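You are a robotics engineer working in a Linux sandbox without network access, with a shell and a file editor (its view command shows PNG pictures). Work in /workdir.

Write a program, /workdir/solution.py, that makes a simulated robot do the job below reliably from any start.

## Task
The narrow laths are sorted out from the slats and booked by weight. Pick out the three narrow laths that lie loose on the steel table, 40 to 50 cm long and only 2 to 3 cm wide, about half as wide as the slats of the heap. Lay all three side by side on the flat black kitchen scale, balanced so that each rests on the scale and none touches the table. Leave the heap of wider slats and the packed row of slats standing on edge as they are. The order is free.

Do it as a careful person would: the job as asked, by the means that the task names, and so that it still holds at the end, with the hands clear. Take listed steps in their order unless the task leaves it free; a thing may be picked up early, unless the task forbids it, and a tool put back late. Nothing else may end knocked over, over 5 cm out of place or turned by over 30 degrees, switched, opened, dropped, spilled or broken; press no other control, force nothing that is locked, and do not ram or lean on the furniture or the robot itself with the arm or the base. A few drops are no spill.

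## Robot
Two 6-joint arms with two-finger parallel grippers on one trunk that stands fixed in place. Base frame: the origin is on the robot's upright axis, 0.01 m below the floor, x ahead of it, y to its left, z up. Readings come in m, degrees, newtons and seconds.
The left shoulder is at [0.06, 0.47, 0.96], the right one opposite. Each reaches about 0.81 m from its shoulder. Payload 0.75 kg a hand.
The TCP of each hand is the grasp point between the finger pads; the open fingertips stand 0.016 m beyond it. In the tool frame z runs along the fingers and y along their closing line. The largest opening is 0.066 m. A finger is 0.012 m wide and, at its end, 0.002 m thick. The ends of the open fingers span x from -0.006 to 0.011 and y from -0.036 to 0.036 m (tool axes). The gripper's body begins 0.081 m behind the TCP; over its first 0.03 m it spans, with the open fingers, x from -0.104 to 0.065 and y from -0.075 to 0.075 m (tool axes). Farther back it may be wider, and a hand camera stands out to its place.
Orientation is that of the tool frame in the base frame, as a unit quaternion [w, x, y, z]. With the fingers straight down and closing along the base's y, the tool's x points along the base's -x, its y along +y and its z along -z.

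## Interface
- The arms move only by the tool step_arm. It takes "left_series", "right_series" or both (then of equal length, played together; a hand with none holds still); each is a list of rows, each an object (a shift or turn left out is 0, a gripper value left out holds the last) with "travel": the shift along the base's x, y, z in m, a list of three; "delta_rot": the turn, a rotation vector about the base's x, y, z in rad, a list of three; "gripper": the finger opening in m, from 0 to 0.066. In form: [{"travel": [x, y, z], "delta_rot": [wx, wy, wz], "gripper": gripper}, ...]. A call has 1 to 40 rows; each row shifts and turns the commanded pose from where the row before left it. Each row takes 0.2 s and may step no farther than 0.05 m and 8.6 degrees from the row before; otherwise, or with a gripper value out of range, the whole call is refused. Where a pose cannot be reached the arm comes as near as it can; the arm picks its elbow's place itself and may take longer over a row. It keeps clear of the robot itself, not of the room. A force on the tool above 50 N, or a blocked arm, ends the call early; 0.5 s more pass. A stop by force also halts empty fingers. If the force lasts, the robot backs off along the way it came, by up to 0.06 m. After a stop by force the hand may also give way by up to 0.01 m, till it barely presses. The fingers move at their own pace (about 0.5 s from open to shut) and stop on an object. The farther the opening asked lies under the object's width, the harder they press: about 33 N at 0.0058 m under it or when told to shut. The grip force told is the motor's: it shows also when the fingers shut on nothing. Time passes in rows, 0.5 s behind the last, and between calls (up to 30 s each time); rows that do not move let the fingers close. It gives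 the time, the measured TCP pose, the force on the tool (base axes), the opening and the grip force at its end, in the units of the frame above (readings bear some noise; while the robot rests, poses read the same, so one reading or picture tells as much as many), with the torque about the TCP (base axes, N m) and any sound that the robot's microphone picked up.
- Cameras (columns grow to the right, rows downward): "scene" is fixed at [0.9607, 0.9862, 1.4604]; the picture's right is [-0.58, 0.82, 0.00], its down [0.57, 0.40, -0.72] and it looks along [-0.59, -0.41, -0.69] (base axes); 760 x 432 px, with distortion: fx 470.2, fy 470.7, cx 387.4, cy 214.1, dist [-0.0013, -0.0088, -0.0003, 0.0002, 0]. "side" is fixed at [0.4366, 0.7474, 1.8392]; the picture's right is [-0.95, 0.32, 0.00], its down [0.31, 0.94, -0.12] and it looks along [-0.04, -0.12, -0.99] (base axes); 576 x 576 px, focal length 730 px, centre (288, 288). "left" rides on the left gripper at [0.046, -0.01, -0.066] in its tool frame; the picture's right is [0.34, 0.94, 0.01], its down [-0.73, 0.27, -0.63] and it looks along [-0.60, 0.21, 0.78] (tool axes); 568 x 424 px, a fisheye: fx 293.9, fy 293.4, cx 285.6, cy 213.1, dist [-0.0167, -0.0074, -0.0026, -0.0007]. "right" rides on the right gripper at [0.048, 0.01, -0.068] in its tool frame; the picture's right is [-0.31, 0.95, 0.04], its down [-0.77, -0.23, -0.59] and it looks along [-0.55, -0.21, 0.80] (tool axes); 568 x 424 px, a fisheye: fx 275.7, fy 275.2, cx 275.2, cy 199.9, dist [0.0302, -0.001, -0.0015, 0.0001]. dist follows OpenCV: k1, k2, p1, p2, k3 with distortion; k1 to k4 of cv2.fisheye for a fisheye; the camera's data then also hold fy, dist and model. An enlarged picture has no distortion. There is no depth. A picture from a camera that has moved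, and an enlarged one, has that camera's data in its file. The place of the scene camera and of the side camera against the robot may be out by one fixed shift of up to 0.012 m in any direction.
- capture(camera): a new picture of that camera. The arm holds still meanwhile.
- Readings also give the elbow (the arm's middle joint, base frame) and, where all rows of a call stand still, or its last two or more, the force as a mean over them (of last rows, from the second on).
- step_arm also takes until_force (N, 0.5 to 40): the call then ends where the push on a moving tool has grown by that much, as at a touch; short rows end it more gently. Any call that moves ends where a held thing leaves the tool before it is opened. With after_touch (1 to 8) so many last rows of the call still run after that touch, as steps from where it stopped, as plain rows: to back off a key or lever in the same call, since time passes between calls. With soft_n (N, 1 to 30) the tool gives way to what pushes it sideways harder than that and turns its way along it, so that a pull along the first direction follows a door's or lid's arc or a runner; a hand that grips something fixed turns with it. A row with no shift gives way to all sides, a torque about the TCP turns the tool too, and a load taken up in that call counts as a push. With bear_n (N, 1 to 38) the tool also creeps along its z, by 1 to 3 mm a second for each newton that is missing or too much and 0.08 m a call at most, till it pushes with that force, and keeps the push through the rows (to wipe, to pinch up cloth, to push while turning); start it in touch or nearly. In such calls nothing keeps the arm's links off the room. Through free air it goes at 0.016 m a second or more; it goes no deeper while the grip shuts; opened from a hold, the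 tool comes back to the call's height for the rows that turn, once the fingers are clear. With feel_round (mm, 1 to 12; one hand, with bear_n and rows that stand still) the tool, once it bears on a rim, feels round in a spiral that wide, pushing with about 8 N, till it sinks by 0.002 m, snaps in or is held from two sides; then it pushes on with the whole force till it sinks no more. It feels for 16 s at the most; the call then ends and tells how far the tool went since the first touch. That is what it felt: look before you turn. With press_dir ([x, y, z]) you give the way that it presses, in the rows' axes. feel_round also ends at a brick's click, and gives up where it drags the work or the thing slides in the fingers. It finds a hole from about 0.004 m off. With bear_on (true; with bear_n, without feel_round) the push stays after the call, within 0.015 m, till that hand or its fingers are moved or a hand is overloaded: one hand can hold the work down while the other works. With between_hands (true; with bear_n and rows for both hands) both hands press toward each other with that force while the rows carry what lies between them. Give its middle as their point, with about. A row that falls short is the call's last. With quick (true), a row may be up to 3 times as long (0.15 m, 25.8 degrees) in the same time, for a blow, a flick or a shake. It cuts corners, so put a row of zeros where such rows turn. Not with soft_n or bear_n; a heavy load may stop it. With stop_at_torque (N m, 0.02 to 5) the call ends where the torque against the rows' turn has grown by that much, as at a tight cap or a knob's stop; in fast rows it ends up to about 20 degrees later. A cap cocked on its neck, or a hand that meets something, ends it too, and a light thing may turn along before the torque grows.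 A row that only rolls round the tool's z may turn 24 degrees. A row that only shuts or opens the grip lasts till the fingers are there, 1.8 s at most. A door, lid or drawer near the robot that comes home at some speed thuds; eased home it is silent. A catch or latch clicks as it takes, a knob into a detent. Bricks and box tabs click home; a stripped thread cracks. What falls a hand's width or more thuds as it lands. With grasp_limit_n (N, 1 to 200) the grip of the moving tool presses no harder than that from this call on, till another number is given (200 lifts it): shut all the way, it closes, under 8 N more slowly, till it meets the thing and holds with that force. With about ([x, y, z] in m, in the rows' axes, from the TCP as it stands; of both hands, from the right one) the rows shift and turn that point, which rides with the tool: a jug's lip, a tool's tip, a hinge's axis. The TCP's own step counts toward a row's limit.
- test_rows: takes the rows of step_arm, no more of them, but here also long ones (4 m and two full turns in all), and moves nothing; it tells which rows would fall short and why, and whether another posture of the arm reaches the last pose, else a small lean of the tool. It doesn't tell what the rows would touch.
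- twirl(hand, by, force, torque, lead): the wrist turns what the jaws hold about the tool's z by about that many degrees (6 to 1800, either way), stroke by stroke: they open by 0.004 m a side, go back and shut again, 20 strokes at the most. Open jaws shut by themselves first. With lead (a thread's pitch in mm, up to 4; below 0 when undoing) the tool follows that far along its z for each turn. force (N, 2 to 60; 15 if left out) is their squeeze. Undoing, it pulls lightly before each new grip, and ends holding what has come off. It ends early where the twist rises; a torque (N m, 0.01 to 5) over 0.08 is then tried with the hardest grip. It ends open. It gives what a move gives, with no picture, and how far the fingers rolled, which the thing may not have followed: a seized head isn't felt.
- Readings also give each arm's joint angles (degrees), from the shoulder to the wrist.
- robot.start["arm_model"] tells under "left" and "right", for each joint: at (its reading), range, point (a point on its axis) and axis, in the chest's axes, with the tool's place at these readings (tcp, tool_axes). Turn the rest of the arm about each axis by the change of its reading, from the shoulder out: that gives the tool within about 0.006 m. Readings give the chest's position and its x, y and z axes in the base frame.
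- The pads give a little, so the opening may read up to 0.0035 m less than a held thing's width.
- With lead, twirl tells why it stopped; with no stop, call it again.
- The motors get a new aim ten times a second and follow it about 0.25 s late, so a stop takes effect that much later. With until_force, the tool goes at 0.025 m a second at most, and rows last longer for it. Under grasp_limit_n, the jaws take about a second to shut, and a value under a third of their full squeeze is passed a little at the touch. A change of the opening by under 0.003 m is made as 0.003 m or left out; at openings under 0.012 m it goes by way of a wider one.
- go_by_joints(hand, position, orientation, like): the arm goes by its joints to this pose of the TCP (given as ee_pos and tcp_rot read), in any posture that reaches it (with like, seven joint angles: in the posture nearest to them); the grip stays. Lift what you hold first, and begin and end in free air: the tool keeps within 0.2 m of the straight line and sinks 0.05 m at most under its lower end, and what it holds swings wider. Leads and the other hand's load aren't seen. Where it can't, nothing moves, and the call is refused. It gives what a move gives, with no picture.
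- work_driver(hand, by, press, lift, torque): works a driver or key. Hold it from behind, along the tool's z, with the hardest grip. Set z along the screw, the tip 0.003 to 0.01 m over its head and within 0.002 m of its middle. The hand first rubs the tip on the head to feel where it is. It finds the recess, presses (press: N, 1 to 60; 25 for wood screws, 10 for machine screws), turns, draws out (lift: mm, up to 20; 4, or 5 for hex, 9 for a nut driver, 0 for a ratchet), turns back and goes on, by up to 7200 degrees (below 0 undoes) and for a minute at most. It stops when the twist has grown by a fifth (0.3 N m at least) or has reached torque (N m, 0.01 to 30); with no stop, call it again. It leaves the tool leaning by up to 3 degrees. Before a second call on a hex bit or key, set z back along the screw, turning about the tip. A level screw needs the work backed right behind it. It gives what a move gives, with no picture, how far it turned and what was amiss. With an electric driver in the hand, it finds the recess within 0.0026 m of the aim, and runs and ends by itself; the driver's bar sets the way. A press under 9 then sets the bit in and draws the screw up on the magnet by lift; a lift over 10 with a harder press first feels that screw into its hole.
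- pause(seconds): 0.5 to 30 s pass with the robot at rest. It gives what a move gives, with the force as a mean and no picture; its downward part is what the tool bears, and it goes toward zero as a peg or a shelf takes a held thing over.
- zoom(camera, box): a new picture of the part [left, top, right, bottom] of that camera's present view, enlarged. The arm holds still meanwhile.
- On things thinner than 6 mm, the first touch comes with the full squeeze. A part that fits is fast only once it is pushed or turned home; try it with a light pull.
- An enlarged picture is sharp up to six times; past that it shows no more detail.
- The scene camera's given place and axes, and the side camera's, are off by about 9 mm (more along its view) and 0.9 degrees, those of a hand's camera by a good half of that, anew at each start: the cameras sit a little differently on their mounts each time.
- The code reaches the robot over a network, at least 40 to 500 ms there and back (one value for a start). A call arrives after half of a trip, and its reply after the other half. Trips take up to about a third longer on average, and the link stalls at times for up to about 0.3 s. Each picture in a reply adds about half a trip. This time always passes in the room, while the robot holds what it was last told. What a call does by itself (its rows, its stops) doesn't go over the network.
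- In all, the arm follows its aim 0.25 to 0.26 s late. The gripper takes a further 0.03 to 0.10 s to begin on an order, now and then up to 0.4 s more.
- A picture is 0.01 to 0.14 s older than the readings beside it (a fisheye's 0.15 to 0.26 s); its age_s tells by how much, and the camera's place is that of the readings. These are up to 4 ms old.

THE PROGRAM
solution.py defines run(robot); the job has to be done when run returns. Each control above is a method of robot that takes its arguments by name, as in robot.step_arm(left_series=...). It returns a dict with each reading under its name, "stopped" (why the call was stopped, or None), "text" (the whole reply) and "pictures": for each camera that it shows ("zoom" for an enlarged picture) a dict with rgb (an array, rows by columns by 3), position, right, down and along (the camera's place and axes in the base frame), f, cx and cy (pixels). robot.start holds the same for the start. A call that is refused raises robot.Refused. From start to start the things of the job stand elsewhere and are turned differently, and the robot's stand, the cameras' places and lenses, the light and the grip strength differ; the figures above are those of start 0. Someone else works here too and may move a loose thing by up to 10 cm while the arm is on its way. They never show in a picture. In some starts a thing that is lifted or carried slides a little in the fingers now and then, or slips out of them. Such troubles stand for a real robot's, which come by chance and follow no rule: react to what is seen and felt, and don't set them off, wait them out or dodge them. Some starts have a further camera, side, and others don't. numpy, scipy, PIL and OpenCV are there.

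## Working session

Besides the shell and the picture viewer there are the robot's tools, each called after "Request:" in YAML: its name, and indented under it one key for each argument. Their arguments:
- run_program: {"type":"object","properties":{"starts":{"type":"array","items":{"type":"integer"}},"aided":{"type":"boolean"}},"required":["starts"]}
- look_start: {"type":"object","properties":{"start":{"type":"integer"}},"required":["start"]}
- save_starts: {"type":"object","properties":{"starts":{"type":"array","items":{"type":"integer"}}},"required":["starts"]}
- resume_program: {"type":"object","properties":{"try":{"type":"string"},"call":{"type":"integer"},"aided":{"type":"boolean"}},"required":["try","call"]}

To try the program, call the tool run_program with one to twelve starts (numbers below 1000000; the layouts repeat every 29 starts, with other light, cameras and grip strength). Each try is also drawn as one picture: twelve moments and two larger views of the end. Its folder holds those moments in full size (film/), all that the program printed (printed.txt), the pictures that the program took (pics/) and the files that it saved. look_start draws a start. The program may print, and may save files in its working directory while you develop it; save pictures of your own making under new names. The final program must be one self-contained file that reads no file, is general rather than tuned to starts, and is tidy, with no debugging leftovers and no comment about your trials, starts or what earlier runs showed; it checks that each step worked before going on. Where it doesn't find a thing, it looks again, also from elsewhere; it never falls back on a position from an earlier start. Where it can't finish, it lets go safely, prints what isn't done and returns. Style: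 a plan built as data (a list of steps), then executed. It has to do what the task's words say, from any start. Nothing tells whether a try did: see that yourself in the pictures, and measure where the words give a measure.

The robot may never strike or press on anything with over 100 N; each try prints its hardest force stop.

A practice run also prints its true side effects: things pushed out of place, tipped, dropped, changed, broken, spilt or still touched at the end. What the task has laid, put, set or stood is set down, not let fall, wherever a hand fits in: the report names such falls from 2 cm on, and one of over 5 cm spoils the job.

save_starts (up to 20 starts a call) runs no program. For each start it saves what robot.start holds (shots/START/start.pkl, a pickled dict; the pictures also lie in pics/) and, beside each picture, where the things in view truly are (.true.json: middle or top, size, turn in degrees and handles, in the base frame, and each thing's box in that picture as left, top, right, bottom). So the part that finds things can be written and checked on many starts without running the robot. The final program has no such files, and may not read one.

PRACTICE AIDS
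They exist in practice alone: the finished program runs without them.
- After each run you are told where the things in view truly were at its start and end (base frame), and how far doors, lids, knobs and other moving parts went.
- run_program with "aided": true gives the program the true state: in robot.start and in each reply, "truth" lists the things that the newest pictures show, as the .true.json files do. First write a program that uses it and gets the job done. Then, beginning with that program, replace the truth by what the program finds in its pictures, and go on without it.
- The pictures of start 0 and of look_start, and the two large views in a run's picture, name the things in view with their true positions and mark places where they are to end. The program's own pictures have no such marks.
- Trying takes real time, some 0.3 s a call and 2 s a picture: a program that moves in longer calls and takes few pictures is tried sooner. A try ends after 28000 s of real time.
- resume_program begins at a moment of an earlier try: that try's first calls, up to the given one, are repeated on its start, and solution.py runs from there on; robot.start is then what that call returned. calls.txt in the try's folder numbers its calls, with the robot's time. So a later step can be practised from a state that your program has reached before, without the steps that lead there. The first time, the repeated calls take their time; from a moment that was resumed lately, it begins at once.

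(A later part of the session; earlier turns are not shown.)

Request:
run_program:
  starts: [90,91,92,93,94,95,96,97,98,99,100,101]

```text
start 90: the program ran to its end; ended at 207 s after 150 calls; force stops 0; side effects: none; picture: runs/019_start90/film.png
truly, at the start (base frame, m): narrow lath middle [0.516, 0.479, 0.791], turned -13.0 degrees; kitchen scale middle [0.529, 0.321, 0.79], turned -86.0 degrees; narrow lath middle [0.494, 0.172, 0.792], turned -9.0 degrees; narrow lath middle [0.471, 0.107, 0.789], turned -6.0 degrees; stacked slat middle [0.428, 0.61, 0.86], turned -3.0 degrees; stacked slat middle [0.452, 0.59, 0.859], turned -3.0 degrees; stacked slat middle [0.434, 0.629, 0.859], turned -3.0 degrees; stacked slat middle [0.416, 0.65, 0.859], turned -3.0 degrees; stacked slat middle [0.444, 0.669, 0.859], turned -3.0 degrees; stacked slat middle [0.454, 0.589, 0.807], turned -3.0 degrees; wooden slat middle [0.533, -0.056, 0.8], turned 16.0 degrees; stacked slat middle [0.43, 0.689, 0.859], turned -3.0 degrees; stacked slat middle [0.462, 0.608, 0.807], turned -3.0 degrees; stacked slat middle [0.452, 0.628, 0.807], turned -3.0 degrees; stacked slat middle [0.434, 0.649, 0.807], turned -3.0 degrees; stacked slat middle [0.441, 0.708, 0.859], turned -3.0 degrees
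truly, at the end (base frame, m): narrow lath middle [0.504, 0.387, 0.809], turned 4.0 degrees; kitchen scale middle [0.529, 0.321, 0.79], turned -86.0 degrees; narrow lath middle [0.528, 0.343, 0.81], turned 4.0 degrees; narrow lath middle [0.478, 0.295, 0.807], turned 4.0 degrees; stacked slat middle [0.428, 0.61, 0.86], turned -3.0 degrees; stacked slat middle [0.452, 0.59, 0.859], turned -3.0 degrees; stacked slat middle [0.434, 0.629, 0.859], turned -3.0 degrees; stacked slat middle [0.416, 0.65, 0.859], turned -3.0 degrees; stacked slat middle [0.444, 0.669, 0.859], turned -3.0 degrees; stacked slat middle [0.43, 0.689, 0.859], turned -3.0 degrees; stacked slat middle [0.454, 0.589, 0.807], turned -3.0 degrees; stacked slat middle [0.441, 0.708, 0.859], turned -3.0 degrees; stacked slat middle [0.462, 0.608, 0.807], turned -3.0 degrees; stacked slat middle [0.452, 0.628, 0.807], turned -3.0 degrees; stacked slat middle [0.434, 0.649, 0.807], turned -3.0 degrees; stacked slat middle [0.444, 0.728, 0.86], turned -3.0 degrees
truly, parts that move: kitchen scale tare button slides from 0 (shut) to 2 (open) mm: -0 at the start, -0 to -0 on the way, -0 at the end
The three laths lie side by side on the scale.

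start 91: the program ran to its end; ended at 158 s after 150 calls; force stops 0; side effects: none; picture: runs/019_start91/film.png
truly, at the start (base frame, m): narrow lath middle [0.546, 0.497, 0.787], turned 11.0 degrees; kitchen scale middle [0.577, 0.349, 0.786], turned -82.0 degrees; narrow lath middle [0.537, 0.217, 0.788], turned 178.0 degrees; narrow lath middle [0.511, 0.165, 0.785], turned -3.0 degrees; wood crumb middle [0.409, 0.368, 0.778], turned -65.0 degrees; stacked slat middle [0.489, 0.627, 0.855], turned -3.0 degrees; stacked slat middle [0.466, 0.648, 0.856], turned -3.0 degrees; wood splinter middle [0.509, 0.446, 0.778], turned -73.0 degrees; stacked slat middle [0.471, 0.667, 0.855], turned -3.0 degrees; stacked slat middle [0.453, 0.688, 0.855], turned -3.0 degrees; stacked slat middle [0.492, 0.627, 0.803], turned -3.0 degrees; stacked slat middle [0.499, 0.646, 0.803], turned -3.0 degrees; stacked slat middle [0.482, 0.706, 0.855], turned -3.0 degrees; stacked slat middle [0.49, 0.666, 0.803], turned -3.0 degrees; kitchen scale tare button middle [0.499, 0.283, 0.796], slid to -0.0 (shut 0.0, open 0.002); stacked slat middle [0.471, 0.687, 0.803], turned -3.0 degrees
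truly, at the end (base frame, m): narrow lath middle [0.556, 0.416, 0.805], turned 8.0 degrees; kitchen scale middle [0.577, 0.349, 0.786], turned -82.0 degrees; narrow lath middle [0.572, 0.374, 0.806], turned -172.0 degrees; narrow lath middle [0.523, 0.319, 0.803], turned 8.0 degrees; stacked slat middle [0.466, 0.648, 0.856], turned -3.0 degrees; stacked slat middle [0.489, 0.627, 0.855], turned -3.0 degrees; stacked slat middle [0.471, 0.667, 0.855], turned -3.0 degrees; stacked slat middle [0.453, 0.688, 0.855], turned -3.0 degrees; stacked slat middle [0.482, 0.706, 0.855], turned -3.0 degrees; stacked slat middle [0.467, 0.727, 0.855], turned -3.0 degrees; stacked slat middle [0.492, 0.627, 0.803], turned -3.0 degrees; wood splinter middle [0.509, 0.446, 0.778], turned -73.0 degrees; stacked slat middle [0.499, 0.646, 0.803], turned -3.0 degrees; wooden slat middle [0.614, -0.451, 0.831], turned -65.0 degrees; stacked slat middle [0.478, 0.746, 0.855], turned -3.0 degrees; wood crumb middle [0.448, 0.286, 0.778], turned -95.0 degrees
truly, parts that move: kitchen scale tare button slides from 0 (shut) to 2 (open) mm: -0 at the start, -0 to -0 on the way, -0 at the end
The three laths lie side by side on the scale.

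start 92: the program ran to its end; ended at 199 s after 172 calls; force stops 0; side effects: none; picture: runs/019_start92/film.png
truly, at the start (base frame, m): narrow lath middle [0.586, 0.179, 0.789], turned 15.0 degrees; kitchen scale middle [0.587, 0.013, 0.787], turned -95.0 degrees; narrow lath middle [0.563, -0.119, 0.789], turned -3.0 degrees; narrow lath middle [0.546, -0.186, 0.787], turned -178.0 degrees; short wooden slat middle [0.409, 0.697, 0.905], turned 11.0 degrees; short wide slat middle [0.425, 0.644, 0.892], turned 11.0 degrees; stacked slat middle [0.491, 0.651, 0.856], turned -1.0 degrees; stacked slat middle [0.498, 0.67, 0.856], turned -1.0 degrees; stacked slat middle [0.489, 0.767, 0.856], turned -1.0 degrees; stacked slat middle [0.503, 0.747, 0.856], turned -1.0 degrees; stacked slat middle [0.509, 0.728, 0.856], turned -1.0 degrees; stacked slat middle [0.518, 0.689, 0.856], turned -1.0 degrees; stacked slat middle [0.521, 0.709, 0.856], turned -1.0 degrees; stacked slat middle [0.502, 0.786, 0.856], turned -1.0 degrees; stacked slat middle [0.5, 0.593, 0.856], turned -1.0 degrees; stacked slat middle [0.522, 0.631, 0.856], turned -1.0 degrees
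truly, at the end (base frame, m): narrow lath middle [0.563, 0.085, 0.807], turned -4.0 degrees; kitchen scale middle [0.587, 0.013, 0.787], turned -95.0 degrees; narrow lath middle [0.529, 0.043, 0.807], turned -4.0 degrees; narrow lath middle [0.526, -0.005, 0.805], turned 175.0 degrees; short wide slat middle [0.425, 0.644, 0.892], turned 11.0 degrees; stacked slat middle [0.486, 0.455, 0.857], turned -1.0 degrees; stacked slat middle [0.489, 0.435, 0.857], turned -1.0 degrees; stacked slat middle [0.476, 0.396, 0.857], turned -1.0 degrees; stacked slat middle [0.487, 0.415, 0.857], turned -1.0 degrees; short wooden slat middle [0.409, 0.697, 0.905], turned 11.0 degrees; stacked slat middle [0.464, 0.356, 0.856], turned -1.0 degrees; stacked slat middle [0.512, 0.493, 0.856], turned -1.0 degrees; stacked slat middle [0.496, 0.553, 0.856], turned -1.0 degrees; stacked slat middle [0.491, 0.376, 0.856], turned -1.0 degrees; stacked slat middle [0.51, 0.513, 0.856], turned -1.0 degrees; stacked slat middle [0.524, 0.473, 0.856], turned -1.0 degrees
truly, parts that move: kitchen scale tare button slides from 0 (shut) to 2 (open) mm: -0 at the start, -0 to -0 on the way, -0 at the end
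The three laths lie side by side on the scale.

start 93: the program ran to its end; ended at 231 s after 205 calls; force stops 0; side effects: none; picture: runs/019_start93/film.png
truly, at the start (base frame, m): narrow lath middle [0.562, 0.202, 0.782], turned -17.0 degrees; kitchen scale middle [0.578, 0.032, 0.78], turned -95.0 degrees; narrow lath middle [0.548, -0.088, 0.782], turned 176.0 degrees; narrow lath middle [0.528, -0.147, 0.78], turned -2.0 degrees; stacked slat middle [0.495, 0.315, 0.849], turned -2.0 degrees; stacked slat middle [0.472, 0.335, 0.85], turned -2.0 degrees; kitchen scale tare button middle [0.487, -0.016, 0.79], slid to -0.0 (shut 0.0, open 0.002); stacked slat middle [0.477, 0.354, 0.85], turned -2.0 degrees; stacked slat middle [0.458, 0.375, 0.849], turned -2.0 degrees; wood splinter middle [0.553, 0.155, 0.773], turned -21.0 degrees; stacked slat middle [0.498, 0.315, 0.797], turned -2.0 degrees; stacked slat middle [0.505, 0.334, 0.797], turned -2.0 degrees; stacked slat middle [0.486, 0.394, 0.849], turned -2.0 degrees; stacked slat middle [0.495, 0.353, 0.797], turned -2.0 degrees; stacked slat middle [0.471, 0.414, 0.85], turned -2.0 degrees; stacked slat middle [0.476, 0.374, 0.797], turned -2.0 degrees
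truly, at the end (base frame, m): narrow lath middle [0.574, 0.103, 0.8], turned -5.0 degrees; kitchen scale middle [0.578, 0.032, 0.78], turned -95.0 degrees; narrow lath middle [0.569, 0.058, 0.8], turned 175.0 degrees; narrow lath middle [0.517, 0.019, 0.798], turned -5.0 degrees; short wide slat middle [0.422, 0.662, 0.885], turned 11.0 degrees; stacked slat middle [0.471, 0.414, 0.85], turned -2.0 degrees; stacked slat middle [0.482, 0.472, 0.85], turned -2.0 degrees; stacked slat middle [0.484, 0.453, 0.85], turned -2.0 degrees; stacked slat middle [0.482, 0.433, 0.85], turned -2.0 degrees; stacked slat middle [0.458, 0.375, 0.849], turned -2.0 degrees; stacked slat middle [0.486, 0.394, 0.849], turned -2.0 degrees; stacked slat middle [0.507, 0.511, 0.849], turned -2.0 degrees; stacked slat middle [0.477, 0.354, 0.85], turned -2.0 degrees; short wooden slat middle [0.407, 0.715, 0.898], turned 11.0 degrees; stacked slat middle [0.506, 0.531, 0.849], turned -2.0 degrees; stacked slat middle [0.492, 0.571, 0.849], turned -2.0 degrees
truly, parts that move: kitchen scale tare button slides from 0 (shut) to 2 (open) mm: -0 at the start, -0 to -0 on the way, -0 at the end
The three laths lie side by side on the scale.

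start 94: the program ran to its end; ended at 235 s after 213 calls; force stops 0; side effects: none; picture: runs/019_start94/film.png
truly, at the start (base frame, m): narrow lath middle [0.597, 0.163, 0.792], turned -25.0 degrees; kitchen scale middle [0.597, 0.007, 0.79], turned -101.0 degrees; narrow lath middle [0.558, -0.126, 0.792], turned 176.0 degrees; narrow lath middle [0.538, -0.184, 0.79], turned -6.0 degrees; wood crumb middle [0.42, 0.063, 0.783], turned -98.0 degrees; wood splinter middle [0.493, 0.131, 0.783], turned -86.0 degrees; wood crumb middle [0.487, 0.037, 0.783], turned -83.0 degrees; kitchen scale tare button middle [0.502, -0.03, 0.8], slid to -0.0 (shut 0.0, open 0.002); stacked slat middle [0.516, 0.3, 0.86], turned -6.0 degrees; stacked slat middle [0.538, 0.278, 0.859], turned -6.0 degrees; stacked slat middle [0.522, 0.319, 0.86], turned -6.0 degrees; stacked slat middle [0.506, 0.341, 0.859], turned -6.0 degrees; stacked slat middle [0.541, 0.278, 0.807], turned -6.0 degrees; stacked slat middle [0.535, 0.358, 0.86], turned -6.0 degrees; stacked slat middle [0.549, 0.297, 0.807], turned -6.0 degrees; stacked slat middle [0.541, 0.317, 0.807], turned -6.0 degrees
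truly, at the end (base frame, m): narrow lath middle [0.58, 0.082, 0.81], turned -11.0 degrees; kitchen scale middle [0.597, 0.007, 0.79], turned -101.0 degrees; narrow lath middle [0.601, 0.033, 0.81], turned 168.0 degrees; narrow lath middle [0.534, 0.0, 0.808], turned -11.0 degrees; short wide slat middle [0.49, 0.63, 0.895], turned 7.0 degrees; short wooden slat middle [0.479, 0.684, 0.908], turned 7.0 degrees; stacked slat middle [0.536, 0.437, 0.86], turned -6.0 degrees; stacked slat middle [0.521, 0.379, 0.86], turned -6.0 degrees; stacked slat middle [0.506, 0.341, 0.859], turned -6.0 degrees; stacked slat middle [0.537, 0.417, 0.86], turned -6.0 degrees; stacked slat middle [0.533, 0.398, 0.86], turned -6.0 degrees; stacked slat middle [0.535, 0.358, 0.86], turned -6.0 degrees; stacked slat middle [0.553, 0.534, 0.859], turned -6.0 degrees; stacked slat middle [0.565, 0.473, 0.86], turned -6.0 degrees; stacked slat middle [0.522, 0.319, 0.86], turned -6.0 degrees; stacked slat middle [0.564, 0.493, 0.859], turned -6.0 degrees
truly, parts that move: kitchen scale tare button slides from 0 (shut) to 2 (open) mm: -0 at the start, -0 to -0 on the way, -0 at the end
The three laths lie side by side on the scale.

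start 95: the program ran to its end; ended at 171 s after 161 calls; force stops 0; side effects: none; picture: runs/019_start95/film.png
truly, at the start (base frame, m): narrow lath middle [0.564, 0.296, 0.784], turned 7.0 degrees; kitchen scale middle [0.593, 0.152, 0.782], turned -95.0 degrees; narrow lath middle [0.56, 0.026, 0.784], turned 1.0 degrees; narrow lath middle [0.534, -0.041, 0.782], turned -2.0 degrees; kitchen scale tare button middle [0.502, 0.105, 0.792], slid to -0.0 (shut 0.0, open 0.002); stacked slat middle [0.503, 0.421, 0.851], turned -2.0 degrees; stacked slat middle [0.48, 0.441, 0.852], turned -2.0 degrees; stacked slat middle [0.485, 0.46, 0.852], turned -2.0 degrees; stacked slat middle [0.506, 0.421, 0.799], turned -2.0 degrees; stacked slat middle [0.467, 0.481, 0.851], turned -2.0 degrees; stacked slat middle [0.513, 0.44, 0.799], turned -2.0 degrees; stacked slat middle [0.503, 0.459, 0.799], turned -2.0 degrees; stacked slat middle [0.494, 0.5, 0.851], turned -2.0 degrees; stacked slat middle [0.484, 0.48, 0.799], turned -2.0 degrees; stacked slat middle [0.48, 0.52, 0.852], turned -2.0 degrees; wood splinter middle [0.609, 0.362, 0.775], turned -24.0 degrees
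truly, at the end (base frame, m): narrow lath middle [0.59, 0.222, 0.802], turned -5.0 degrees; kitchen scale middle [0.593, 0.152, 0.782], turned -95.0 degrees; narrow lath middle [0.595, 0.179, 0.802], turned -5.0 degrees; narrow lath middle [0.533, 0.138, 0.8], turned -5.0 degrees; stacked slat middle [0.467, 0.481, 0.851], turned -2.0 degrees; stacked slat middle [0.48, 0.441, 0.852], turned -2.0 degrees; stacked slat middle [0.485, 0.46, 0.852], turned -2.0 degrees; stacked slat middle [0.48, 0.52, 0.852], turned -2.0 degrees; stacked slat middle [0.494, 0.5, 0.851], turned -2.0 degrees; stacked slat middle [0.49, 0.539, 0.852], turned -2.0 degrees; stacked slat middle [0.503, 0.421, 0.851], turned -2.0 degrees; stacked slat middle [0.493, 0.559, 0.852], turned -2.0 degrees; stacked slat middle [0.491, 0.579, 0.852], turned -2.0 degrees; stacked slat middle [0.484, 0.48, 0.799], turned -2.0 degrees; stacked slat middle [0.528, 0.596, 0.851], turned -2.0 degrees; stacked slat middle [0.516, 0.617, 0.851], turned -2.0 degrees
truly, parts that move: kitchen scale tare button slides from 0 (shut) to 2 (open) mm: -0 at the start, -0 to -0 on the way, -0 at the end
The three laths lie side by side on the scale.

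start 96: the program ran to its end; ended at 292 s after 251 calls; force stops 0; side effects: none; picture: runs/019_start96/film.png
truly, at the start (base frame, m): narrow lath middle [0.608, 0.232, 0.784], turned 7.0 degrees; kitchen scale middle [0.63, 0.087, 0.782], turned -94.0 degrees; narrow lath middle [0.624, -0.055, 0.784], turned 2.0 degrees; narrow lath middle [0.608, -0.114, 0.782], turned 4.0 degrees; kitchen scale tare button middle [0.541, 0.038, 0.792], slid to -0.0 (shut 0.0, open 0.002); wood crumb middle [0.459, 0.109, 0.775], turned -94.0 degrees; stacked slat middle [0.503, 0.36, 0.852], turned 4.0 degrees; wood splinter middle [0.507, 0.144, 0.775], turned -95.0 degrees; stacked slat middle [0.529, 0.342, 0.851], turned 4.0 degrees; stacked slat middle [0.506, 0.379, 0.852], turned 4.0 degrees; stacked slat middle [0.486, 0.398, 0.851], turned 4.0 degrees; wooden slat middle [0.692, -0.287, 0.793], turned 23.0 degrees; stacked slat middle [0.532, 0.342, 0.799], turned 4.0 degrees; stacked slat middle [0.512, 0.42, 0.851], turned 4.0 degrees; stacked slat middle [0.495, 0.438, 0.852], turned 4.0 degrees; stacked slat middle [0.525, 0.38, 0.799], turned 4.0 degrees
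truly, at the end (base frame, m): narrow lath middle [0.623, 0.158, 0.802], turned -4.0 degrees; kitchen scale middle [0.63, 0.087, 0.782], turned -94.0 degrees; narrow lath middle [0.631, 0.113, 0.802], turned -5.0 degrees; narrow lath middle [0.577, 0.07, 0.8], turned -4.0 degrees; stacked slat middle [0.495, 0.438, 0.852], turned 4.0 degrees; stacked slat middle [0.486, 0.398, 0.851], turned 4.0 degrees; stacked slat middle [0.5, 0.498, 0.852], turned 4.0 degrees; stacked slat middle [0.504, 0.479, 0.852], turned 4.0 degrees; stacked slat middle [0.504, 0.459, 0.852], turned 4.0 degrees; stacked slat middle [0.512, 0.42, 0.851], turned 4.0 degrees; stacked slat middle [0.506, 0.379, 0.852], turned 4.0 degrees; stacked slat middle [0.503, 0.36, 0.852], turned 4.0 degrees; stacked slat middle [0.521, 0.538, 0.851], turned 4.0 degrees; stacked slat middle [0.518, 0.558, 0.851], turned 4.0 degrees; stacked slat middle [0.5, 0.597, 0.851], turned 4.0 degrees; stacked slat middle [0.535, 0.519, 0.851], turned 4.0 degrees
truly, parts that move: kitchen scale tare button slides from 0 (shut) to 2 (open) mm: -0 at the start, -0 to -0 on the way, -0 at the end
The three laths lie side by side on the scale.

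start 97: the program ran to its end; ended at 197 s after 168 calls; force stops 0; side effects: none; picture: runs/019_start97/film.png
truly, at the start (base frame, m): narrow lath middle [0.575, 0.144, 0.795], turned 13.0 degrees; kitchen scale middle [0.572, -0.009, 0.794], turned -90.0 degrees; narrow lath middle [0.54, -0.141, 0.796], turned -4.0 degrees; narrow lath middle [0.513, -0.188, 0.793], turned -5.0 degrees; short wooden slat middle [0.434, 0.679, 0.911], turned 8.0 degrees; short wide slat middle [0.447, 0.625, 0.898], turned 8.0 degrees; stacked slat middle [0.514, 0.629, 0.862], turned -5.0 degrees; stacked slat middle [0.521, 0.647, 0.862], turned -5.0 degrees; stacked slat middle [0.519, 0.745, 0.863], turned -5.0 degrees; stacked slat middle [0.531, 0.724, 0.862], turned -5.0 degrees; stacked slat middle [0.536, 0.704, 0.863], turned -5.0 degrees; stacked slat middle [0.543, 0.665, 0.862], turned -5.0 degrees; stacked slat middle [0.532, 0.763, 0.863], turned -5.0 degrees; stacked slat middle [0.547, 0.685, 0.862], turned -5.0 degrees; stacked slat middle [0.532, 0.783, 0.862], turned -5.0 degrees; stacked slat middle [0.519, 0.57, 0.862], turned -5.0 degrees
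truly, at the end (base frame, m): narrow lath middle [0.564, 0.059, 0.813], turned 0.0 degrees; kitchen scale middle [0.572, -0.009, 0.794], turned -90.0 degrees; narrow lath middle [0.544, 0.015, 0.814], turned 0.0 degrees; narrow lath middle [0.524, -0.031, 0.811], turned 0.0 degrees; short wide slat middle [0.447, 0.625, 0.898], turned 8.0 degrees; short wooden slat middle [0.434, 0.679, 0.911], turned 8.0 degrees; stacked slat middle [0.497, 0.433, 0.863], turned -5.0 degrees; stacked slat middle [0.499, 0.413, 0.863], turned -5.0 degrees; stacked slat middle [0.484, 0.375, 0.863], turned -5.0 degrees; stacked slat middle [0.495, 0.394, 0.863], turned -5.0 degrees; stacked slat middle [0.512, 0.531, 0.862], turned -5.0 degrees; stacked slat middle [0.469, 0.336, 0.863], turned -5.0 degrees; stacked slat middle [0.525, 0.47, 0.863], turned -5.0 degrees; stacked slat middle [0.524, 0.49, 0.863], turned -5.0 degrees; stacked slat middle [0.497, 0.354, 0.863], turned -5.0 degrees; stacked slat middle [0.52, 0.55, 0.862], turned -5.0 degrees
truly, parts that move: kitchen scale tare button slides from 0 (shut) to 2 (open) mm: -0 at the start, -0 to -0 on the way, -0 at the end
The three laths lie side by side on the scale.

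start 98: the program ran to its end; ended at 353 s after 247 calls; force stops 0; side effects: none; picture: runs/019_start98/film.png
truly, at the start (base frame, m): narrow lath middle [0.589, 0.213, 0.794], turned -1.0 degrees; kitchen scale middle [0.613, 0.074, 0.791], turned -94.0 degrees; narrow lath middle [0.606, -0.075, 0.794], turned 2.0 degrees; narrow lath middle [0.583, -0.124, 0.791], turned 2.0 degrees; stacked slat middle [0.495, 0.352, 0.862], turned 2.0 degrees; stacked slat middle [0.52, 0.334, 0.861], turned 2.0 degrees; stacked slat middle [0.499, 0.372, 0.861], turned 2.0 degrees; stacked slat middle [0.479, 0.391, 0.86], turned 2.0 degrees; stacked slat middle [0.523, 0.334, 0.808], turned 2.0 degrees; stacked slat middle [0.505, 0.412, 0.861], turned 2.0 degrees; stacked slat middle [0.529, 0.353, 0.808], turned 2.0 degrees; stacked slat middle [0.489, 0.431, 0.861], turned 2.0 degrees; stacked slat middle [0.517, 0.372, 0.808], turned 2.0 degrees; wood splinter middle [0.505, 0.158, 0.784], turned -15.0 degrees; stacked slat middle [0.497, 0.392, 0.808], turned 2.0 degrees; stacked slat middle [0.499, 0.451, 0.861], turned 2.0 degrees
truly, at the end (base frame, m): narrow lath middle [0.599, 0.142, 0.811], turned -4.0 degrees; kitchen scale middle [0.613, 0.074, 0.791], turned -94.0 degrees; narrow lath middle [0.587, 0.1, 0.812], turned -4.0 degrees; narrow lath middle [0.552, 0.056, 0.809], turned -4.0 degrees; stacked slat middle [0.489, 0.431, 0.861], turned 2.0 degrees; stacked slat middle [0.479, 0.391, 0.86], turned 2.0 degrees; stacked slat middle [0.496, 0.49, 0.861], turned 2.0 degrees; stacked slat middle [0.499, 0.451, 0.861], turned 2.0 degrees; stacked slat middle [0.5, 0.471, 0.861], turned 2.0 degrees; short wide slat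 middle [0.424, 0.676, 0.896], turned 15.0 degrees; stacked slat middle [0.505, 0.412, 0.861], turned 2.0 degrees; stacked slat middle [0.499, 0.372, 0.861], turned 2.0 degrees; stacked slat middle [0.495, 0.352, 0.862], turned 2.0 degrees; stacked slat middle [0.519, 0.53, 0.861], turned 2.0 degrees; short wooden slat middle [0.405, 0.728, 0.909], turned 15.0 degrees; stacked slat middle [0.516, 0.55, 0.86], turned 2.0 degrees
truly, parts that move: kitchen scale tare button slides from 0 (shut) to 2 (open) mm: -0 at the start, -0 to -0 on the way, -0 at the end
The three laths lie side by side on the scale.

start 99: the program ran to its end; ended at 235 s after 170 calls; force stops 0; side effects: none; picture: runs/019_start99/film.png
truly, at the start (base frame, m): narrow lath middle [0.568, 0.125, 0.79], turned 10.0 degrees; kitchen scale middle [0.57, -0.036, 0.788], turned -89.0 degrees; narrow lath middle [0.558, -0.164, 0.791], turned -4.0 degrees; narrow lath middle [0.53, -0.226, 0.788], turned -1.0 degrees; short wooden slat middle [0.39, 0.634, 0.906], turned 12.0 degrees; short wide slat middle [0.407, 0.581, 0.893], turned 12.0 degrees; stacked slat middle [0.47, 0.705, 0.857], turned -1.0 degrees; stacked slat middle [0.484, 0.686, 0.857], turned -1.0 degrees; stacked slat middle [0.483, 0.724, 0.857], turned -1.0 degrees; stacked slat middle [0.491, 0.666, 0.857], turned -1.0 degrees; stacked slat middle [0.481, 0.744, 0.857], turned -1.0 degrees; stacked slat middle [0.48, 0.608, 0.857], turned -1.0 degrees; stacked slat middle [0.474, 0.589, 0.857], turned -1.0 degrees; stacked slat middle [0.503, 0.647, 0.857], turned -1.0 degrees; stacked slat middle [0.5, 0.628, 0.857], turned -1.0 degrees; stacked slat middle [0.504, 0.569, 0.857],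 turned -1.0 degrees
truly, at the end (base frame, m): narrow lath middle [0.559, 0.033, 0.808], turned 1.0 degrees; kitchen scale middle [0.57, -0.036, 0.788], turned -89.0 degrees; narrow lath middle [0.55, -0.009, 0.809], turned 2.0 degrees; narrow lath middle [0.511, -0.057, 0.806], turned 2.0 degrees; short wide slat middle [0.407, 0.581, 0.893], turned 12.0 degrees; short wooden slat middle [0.39, 0.634, 0.906], turned 12.0 degrees; stacked slat middle [0.479, 0.491, 0.857], turned -1.0 degrees; stacked slat middle [0.471, 0.393, 0.858], turned -1.0 degrees; stacked slat middle [0.485, 0.511, 0.857], turned -1.0 degrees; stacked slat middle [0.483, 0.531, 0.857], turned -1.0 degrees; stacked slat middle [0.494, 0.451, 0.857], turned -1.0 degrees; stacked slat middle [0.474, 0.373, 0.858], turned -1.0 degrees; stacked slat middle [0.496, 0.431, 0.858], turned -1.0 degrees; stacked slat middle [0.472, 0.353, 0.858], turned -1.0 degrees; stacked slat middle [0.462, 0.334, 0.858], turned -1.0 degrees; stacked slat middle [0.509, 0.471, 0.857], turned -1.0 degrees
truly, parts that move: kitchen scale tare button slides from 0 (shut) to 2 (open) mm: -0 at the start, -0 to -0 on the way, -0 at the end
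The three laths lie side by side on the scale.

start 100: the program ran to its end; ended at 244 s after 205 calls; force stops 0; side effects: none; picture: runs/019_start100/film.png
truly, at the start (base frame, m): narrow lath middle [0.573, 0.235, 0.786], turned -1.0 degrees; kitchen scale middle [0.596, 0.083, 0.784], turned -81.0 degrees; narrow lath middle [0.579, -0.04, 0.786], turned 4.0 degrees; narrow lath middle [0.564, -0.101, 0.784], turned 4.0 degrees; wood splinter middle [0.477, 0.175, 0.776], turned -110.0 degrees; stacked slat middle [0.455, 0.372, 0.854], turned 4.0 degrees; stacked slat middle [0.481, 0.354, 0.853], turned 4.0 degrees; stacked slat middle [0.458, 0.391, 0.853], turned 4.0 degrees; stacked slat middle [0.437, 0.41, 0.853], turned 4.0 degrees; kitchen scale tare button middle [0.519, 0.016, 0.794], slid to -0.0 (shut 0.0, open 0.002); stacked slat middle [0.483, 0.355, 0.801], turned 4.0 degrees; stacked slat middle [0.463, 0.432, 0.853], turned 4.0 degrees; stacked slat middle [0.488, 0.374, 0.801], turned 4.0 degrees; stacked slat middle [0.446, 0.45, 0.853], turned 4.0 degrees; stacked slat middle [0.476, 0.393, 0.801], turned 4.0 degrees; stacked slat middle [0.455, 0.411, 0.801], turned 4.0 degrees
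truly, at the end (base frame, m): narrow lath middle [0.567, 0.148, 0.804], turned 9.0 degrees; kitchen scale middle [0.596, 0.083, 0.784], turned -81.0 degrees; narrow lath middle [0.564, 0.102, 0.804], turned 9.0 degrees; narrow lath middle [0.541, 0.055, 0.802], turned 9.0 degrees; stacked slat middle [0.446, 0.45, 0.853], turned 4.0 degrees; stacked slat middle [0.437, 0.41, 0.853], turned 4.0 degrees; stacked slat middle [0.454, 0.471, 0.854], turned 4.0 degrees; stacked slat middle [0.45, 0.51, 0.854], turned 4.0 degrees; stacked slat middle [0.455, 0.491, 0.854], turned 4.0 degrees; stacked slat middle [0.463, 0.432, 0.853], turned 4.0 degrees; stacked slat middle [0.458, 0.391, 0.853], turned 4.0 degrees; stacked slat middle [0.455, 0.372, 0.854], turned 4.0 degrees; stacked slat middle [0.471, 0.551, 0.853], turned 4.0 degrees; short wide slat middle [0.37, 0.692, 0.889], turned 17.0 degrees; stacked slat middle [0.485, 0.532, 0.853], turned 4.0 degrees; stacked slat middle [0.467, 0.57, 0.853], turned 4.0 degrees
truly, parts that move: kitchen scale tare button slides from 0 (shut) to 2 (open) mm: -0 at the start, -0 to -0 on the way, -0 at the end
The three laths lie side by side on the scale.

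start 101: the program ran to its end; ended at 280 s after 252 calls; force stops 0; side effects: none; picture: runs/019_start101/film.png
truly, at the start (base frame, m): narrow lath middle [0.608, 0.224, 0.784], turned -7.0 degrees; kitchen scale middle [0.619, 0.077, 0.782], turned -90.0 degrees; narrow lath middle [0.595, -0.063, 0.784], turned 2.0 degrees; narrow lath middle [0.584, -0.11, 0.782], turned 1.0 degrees; short wooden slat middle [0.413, 0.743, 0.9], turned 14.0 degrees; short wide slat middle [0.432, 0.691, 0.887], turned 14.0 degrees; stacked slat middle [0.498, 0.702, 0.851], turned 1.0 degrees; stacked slat middle [0.504, 0.721, 0.851], turned 1.0 degrees; stacked slat middle [0.49, 0.818, 0.851], turned 1.0 degrees; stacked slat middle [0.505, 0.799, 0.851], turned 1.0 degrees; stacked slat middle [0.512, 0.78, 0.851], turned 1.0 degrees; stacked slat middle [0.523, 0.741, 0.851], turned 1.0 degrees; stacked slat middle [0.51, 0.644, 0.851], turned 1.0 degrees; stacked slat middle [0.525, 0.761, 0.851], turned 1.0 degrees; stacked slat middle [0.502, 0.837, 0.851], turned 1.0 degrees; stacked slat middle [0.529, 0.683, 0.851], turned 1.0 degrees
truly, at the end (base frame, m): narrow lath middle [0.611, 0.146, 0.802], turned 0.0 degrees; kitchen scale middle [0.619, 0.077, 0.782], turned -90.0 degrees; narrow lath middle [0.62, 0.102, 0.802], turned -1.0 degrees; narrow lath middle [0.559, 0.055, 0.8], turned 0.0 degrees; stacked slat middle [0.485, 0.406, 0.851], turned 1.0 degrees; stacked slat middle [0.495, 0.446, 0.852], turned 1.0 degrees; stacked slat middle [0.505, 0.466, 0.852], turned 1.0 degrees; stacked slat middle [0.502, 0.505, 0.852], turned 1.0 degrees; stacked slat middle [0.506, 0.486, 0.852], turned 1.0 degrees; short wide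 slat middle [0.432, 0.691, 0.887], turned 14.0 degrees; stacked slat middle [0.511, 0.427, 0.851], turned 1.0 degrees; stacked slat middle [0.504, 0.387, 0.852], turned 1.0 degrees; stacked slat middle [0.5, 0.367, 0.852], turned 1.0 degrees; stacked slat middle [0.526, 0.545, 0.851], turned 1.0 degrees; stacked slat middle [0.523, 0.565, 0.851], turned 1.0 degrees; stacked slat middle [0.539, 0.525, 0.851], turned 1.0 degrees
truly, parts that move: kitchen scale tare button slides from 0 (shut) to 2 (open) mm: -0 at the start, -0 to -0 on the way, -0 at the end
The three laths lie side by side on the scale.
```

```bash
cd /workdir; ls runs/019_start90 runs/019_start90/film; cat > dev/chk.py <<'EOF'
import numpy as np, sys
def chk(st, sc, *L):
    yaw=np.radians(sc[3]+90); u=np.array([np.cos(yaw),np.sin(yaw)]); v=np.array([-u[1],u[0]])
    out=[]
    for l in L:
        d=np.array(l[:2])-sc[:2]
        out.append('(%4.0f %4.0f dz%3.0f yaw%+d)'%(d@u*1000,d@v*1000,(l[2]-sc[2])*1000,((l[3]-sc[3]-90)+90)%180-90))
    print(st,*out)
if __name__=='__main__':
    chk(90,(.529,.321,.79,-86),(.504,.387,.809,4),(.528,.343,.81,4),(.478,.295,.807,4))
    chk(91,(.577,.349,.786,-82),(.556,.416,.805,8),(.572,.374,.806,-172),(.523,.319,.803,8))
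    chk(92,(.587,.013,.787,-95),(.563,.085,.807,-4),(.529,.043,.807,-4),(.526,-.005,.805,175))
    chk(93,(.578,.032,.78,-95),(.574,.103,.8,-5),(.569,.058,.8,175),(.517,.019,.798,-5))
    chk(94,(.597,.007,.79,-101),(.58,.082,.81,-11),(.601,.033,.81,168),(.534,0,.808,-11))
    chk(95,(.593,.152,.782,-95),(.59,.222,.802,-5),(.595,.179,.802,-5),(.533,.138,.8,-5))
    chk(96,(.63,.087,.782,-94),(.623,.158,.802,-4),(.631,.113,.802,-5),(.577,.07,.8,-4))
    chk(97,(.572,-.009,.794,-90),(.564,.059,.813,0),(.544,.015,.814,0),(.524,-.031,.811,0))
    chk(98,(.613,.074,.791,-94),(.599,.142,.811,-4),(.587,.1,.812,-4),(.552,.056,.809,-4))
    chk(99,(.57,-.036,.788,-89),(.559,.033,.808,1),(.55,-.009,.809,2),(.511,-.057,.806,2))
    chk(100,(.596,.083,.784,-81),(.567,.148,.804,9),(.564,.102,.804,9),(.541,.055,.802,9))
    chk(101,(.619,.077,.782,-90),(.611,.146,.802,0),(.62,.102,.802,-1),(.559,.055,.8,0))
EOF
python dev/chk.py
```

```text
runs/019_start90:
calls.txt
film
film.png
pics
printed.txt
solution.py

runs/019_start90/film:
00_0s.png
01_14s.png
02_32s.png
03_43s.png
04_61s.png
05_78s.png
06_94s.png
07_113s.png
08_134s.png
09_150s.png
10_178s.png
11_207s.png
90 ( -20   68 dz 19 yaw+0) (   1   22 dz 20 yaw+0) ( -53  -22 dz 17 yaw+0)
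91 ( -11   69 dz 19 yaw+0) (  -1   25 dz 20 yaw+0) ( -58  -22 dz 17 yaw+0)
92 ( -30   70 dz 20 yaw+1) ( -60   25 dz 20 yaw+1) ( -59  -23 dz 18 yaw+0)
93 ( -10   70 dz 20 yaw+0) ( -11   25 dz 20 yaw+0) ( -60  -18 dz 18 yaw+0)
94 ( -31   70 dz 20 yaw+0) (  -1   26 dz 20 yaw-1) ( -61  -19 dz 18 yaw+0)
95 (  -9   69 dz 20 yaw+0) (  -0   27 dz 20 yaw+0) ( -59  -19 dz 18 yaw+0)
96 ( -12   70 dz 20 yaw+0) (  -1   26 dz 20 yaw-1) ( -52  -21 dz 18 yaw+0)
97 (  -8   68 dz 19 yaw+0) ( -28   24 dz 20 yaw+0) ( -48  -22 dz 17 yaw+0)
98 ( -19   67 dz 20 yaw+0) ( -28   24 dz 21 yaw+0) ( -60  -22 dz 18 yaw+0)
99 ( -10   69 dz 20 yaw+0) ( -20   27 dz 21 yaw+1) ( -59  -20 dz 18 yaw+1)
100 ( -18   69 dz 20 yaw+0) ( -29   24 dz 20 yaw+0) ( -59  -19 dz 18 yaw+0)
101 (  -8   69 dz 20 yaw+0) (   1   25 dz 20 yaw-1) ( -60  -22 dz 18 yaw+0)
```

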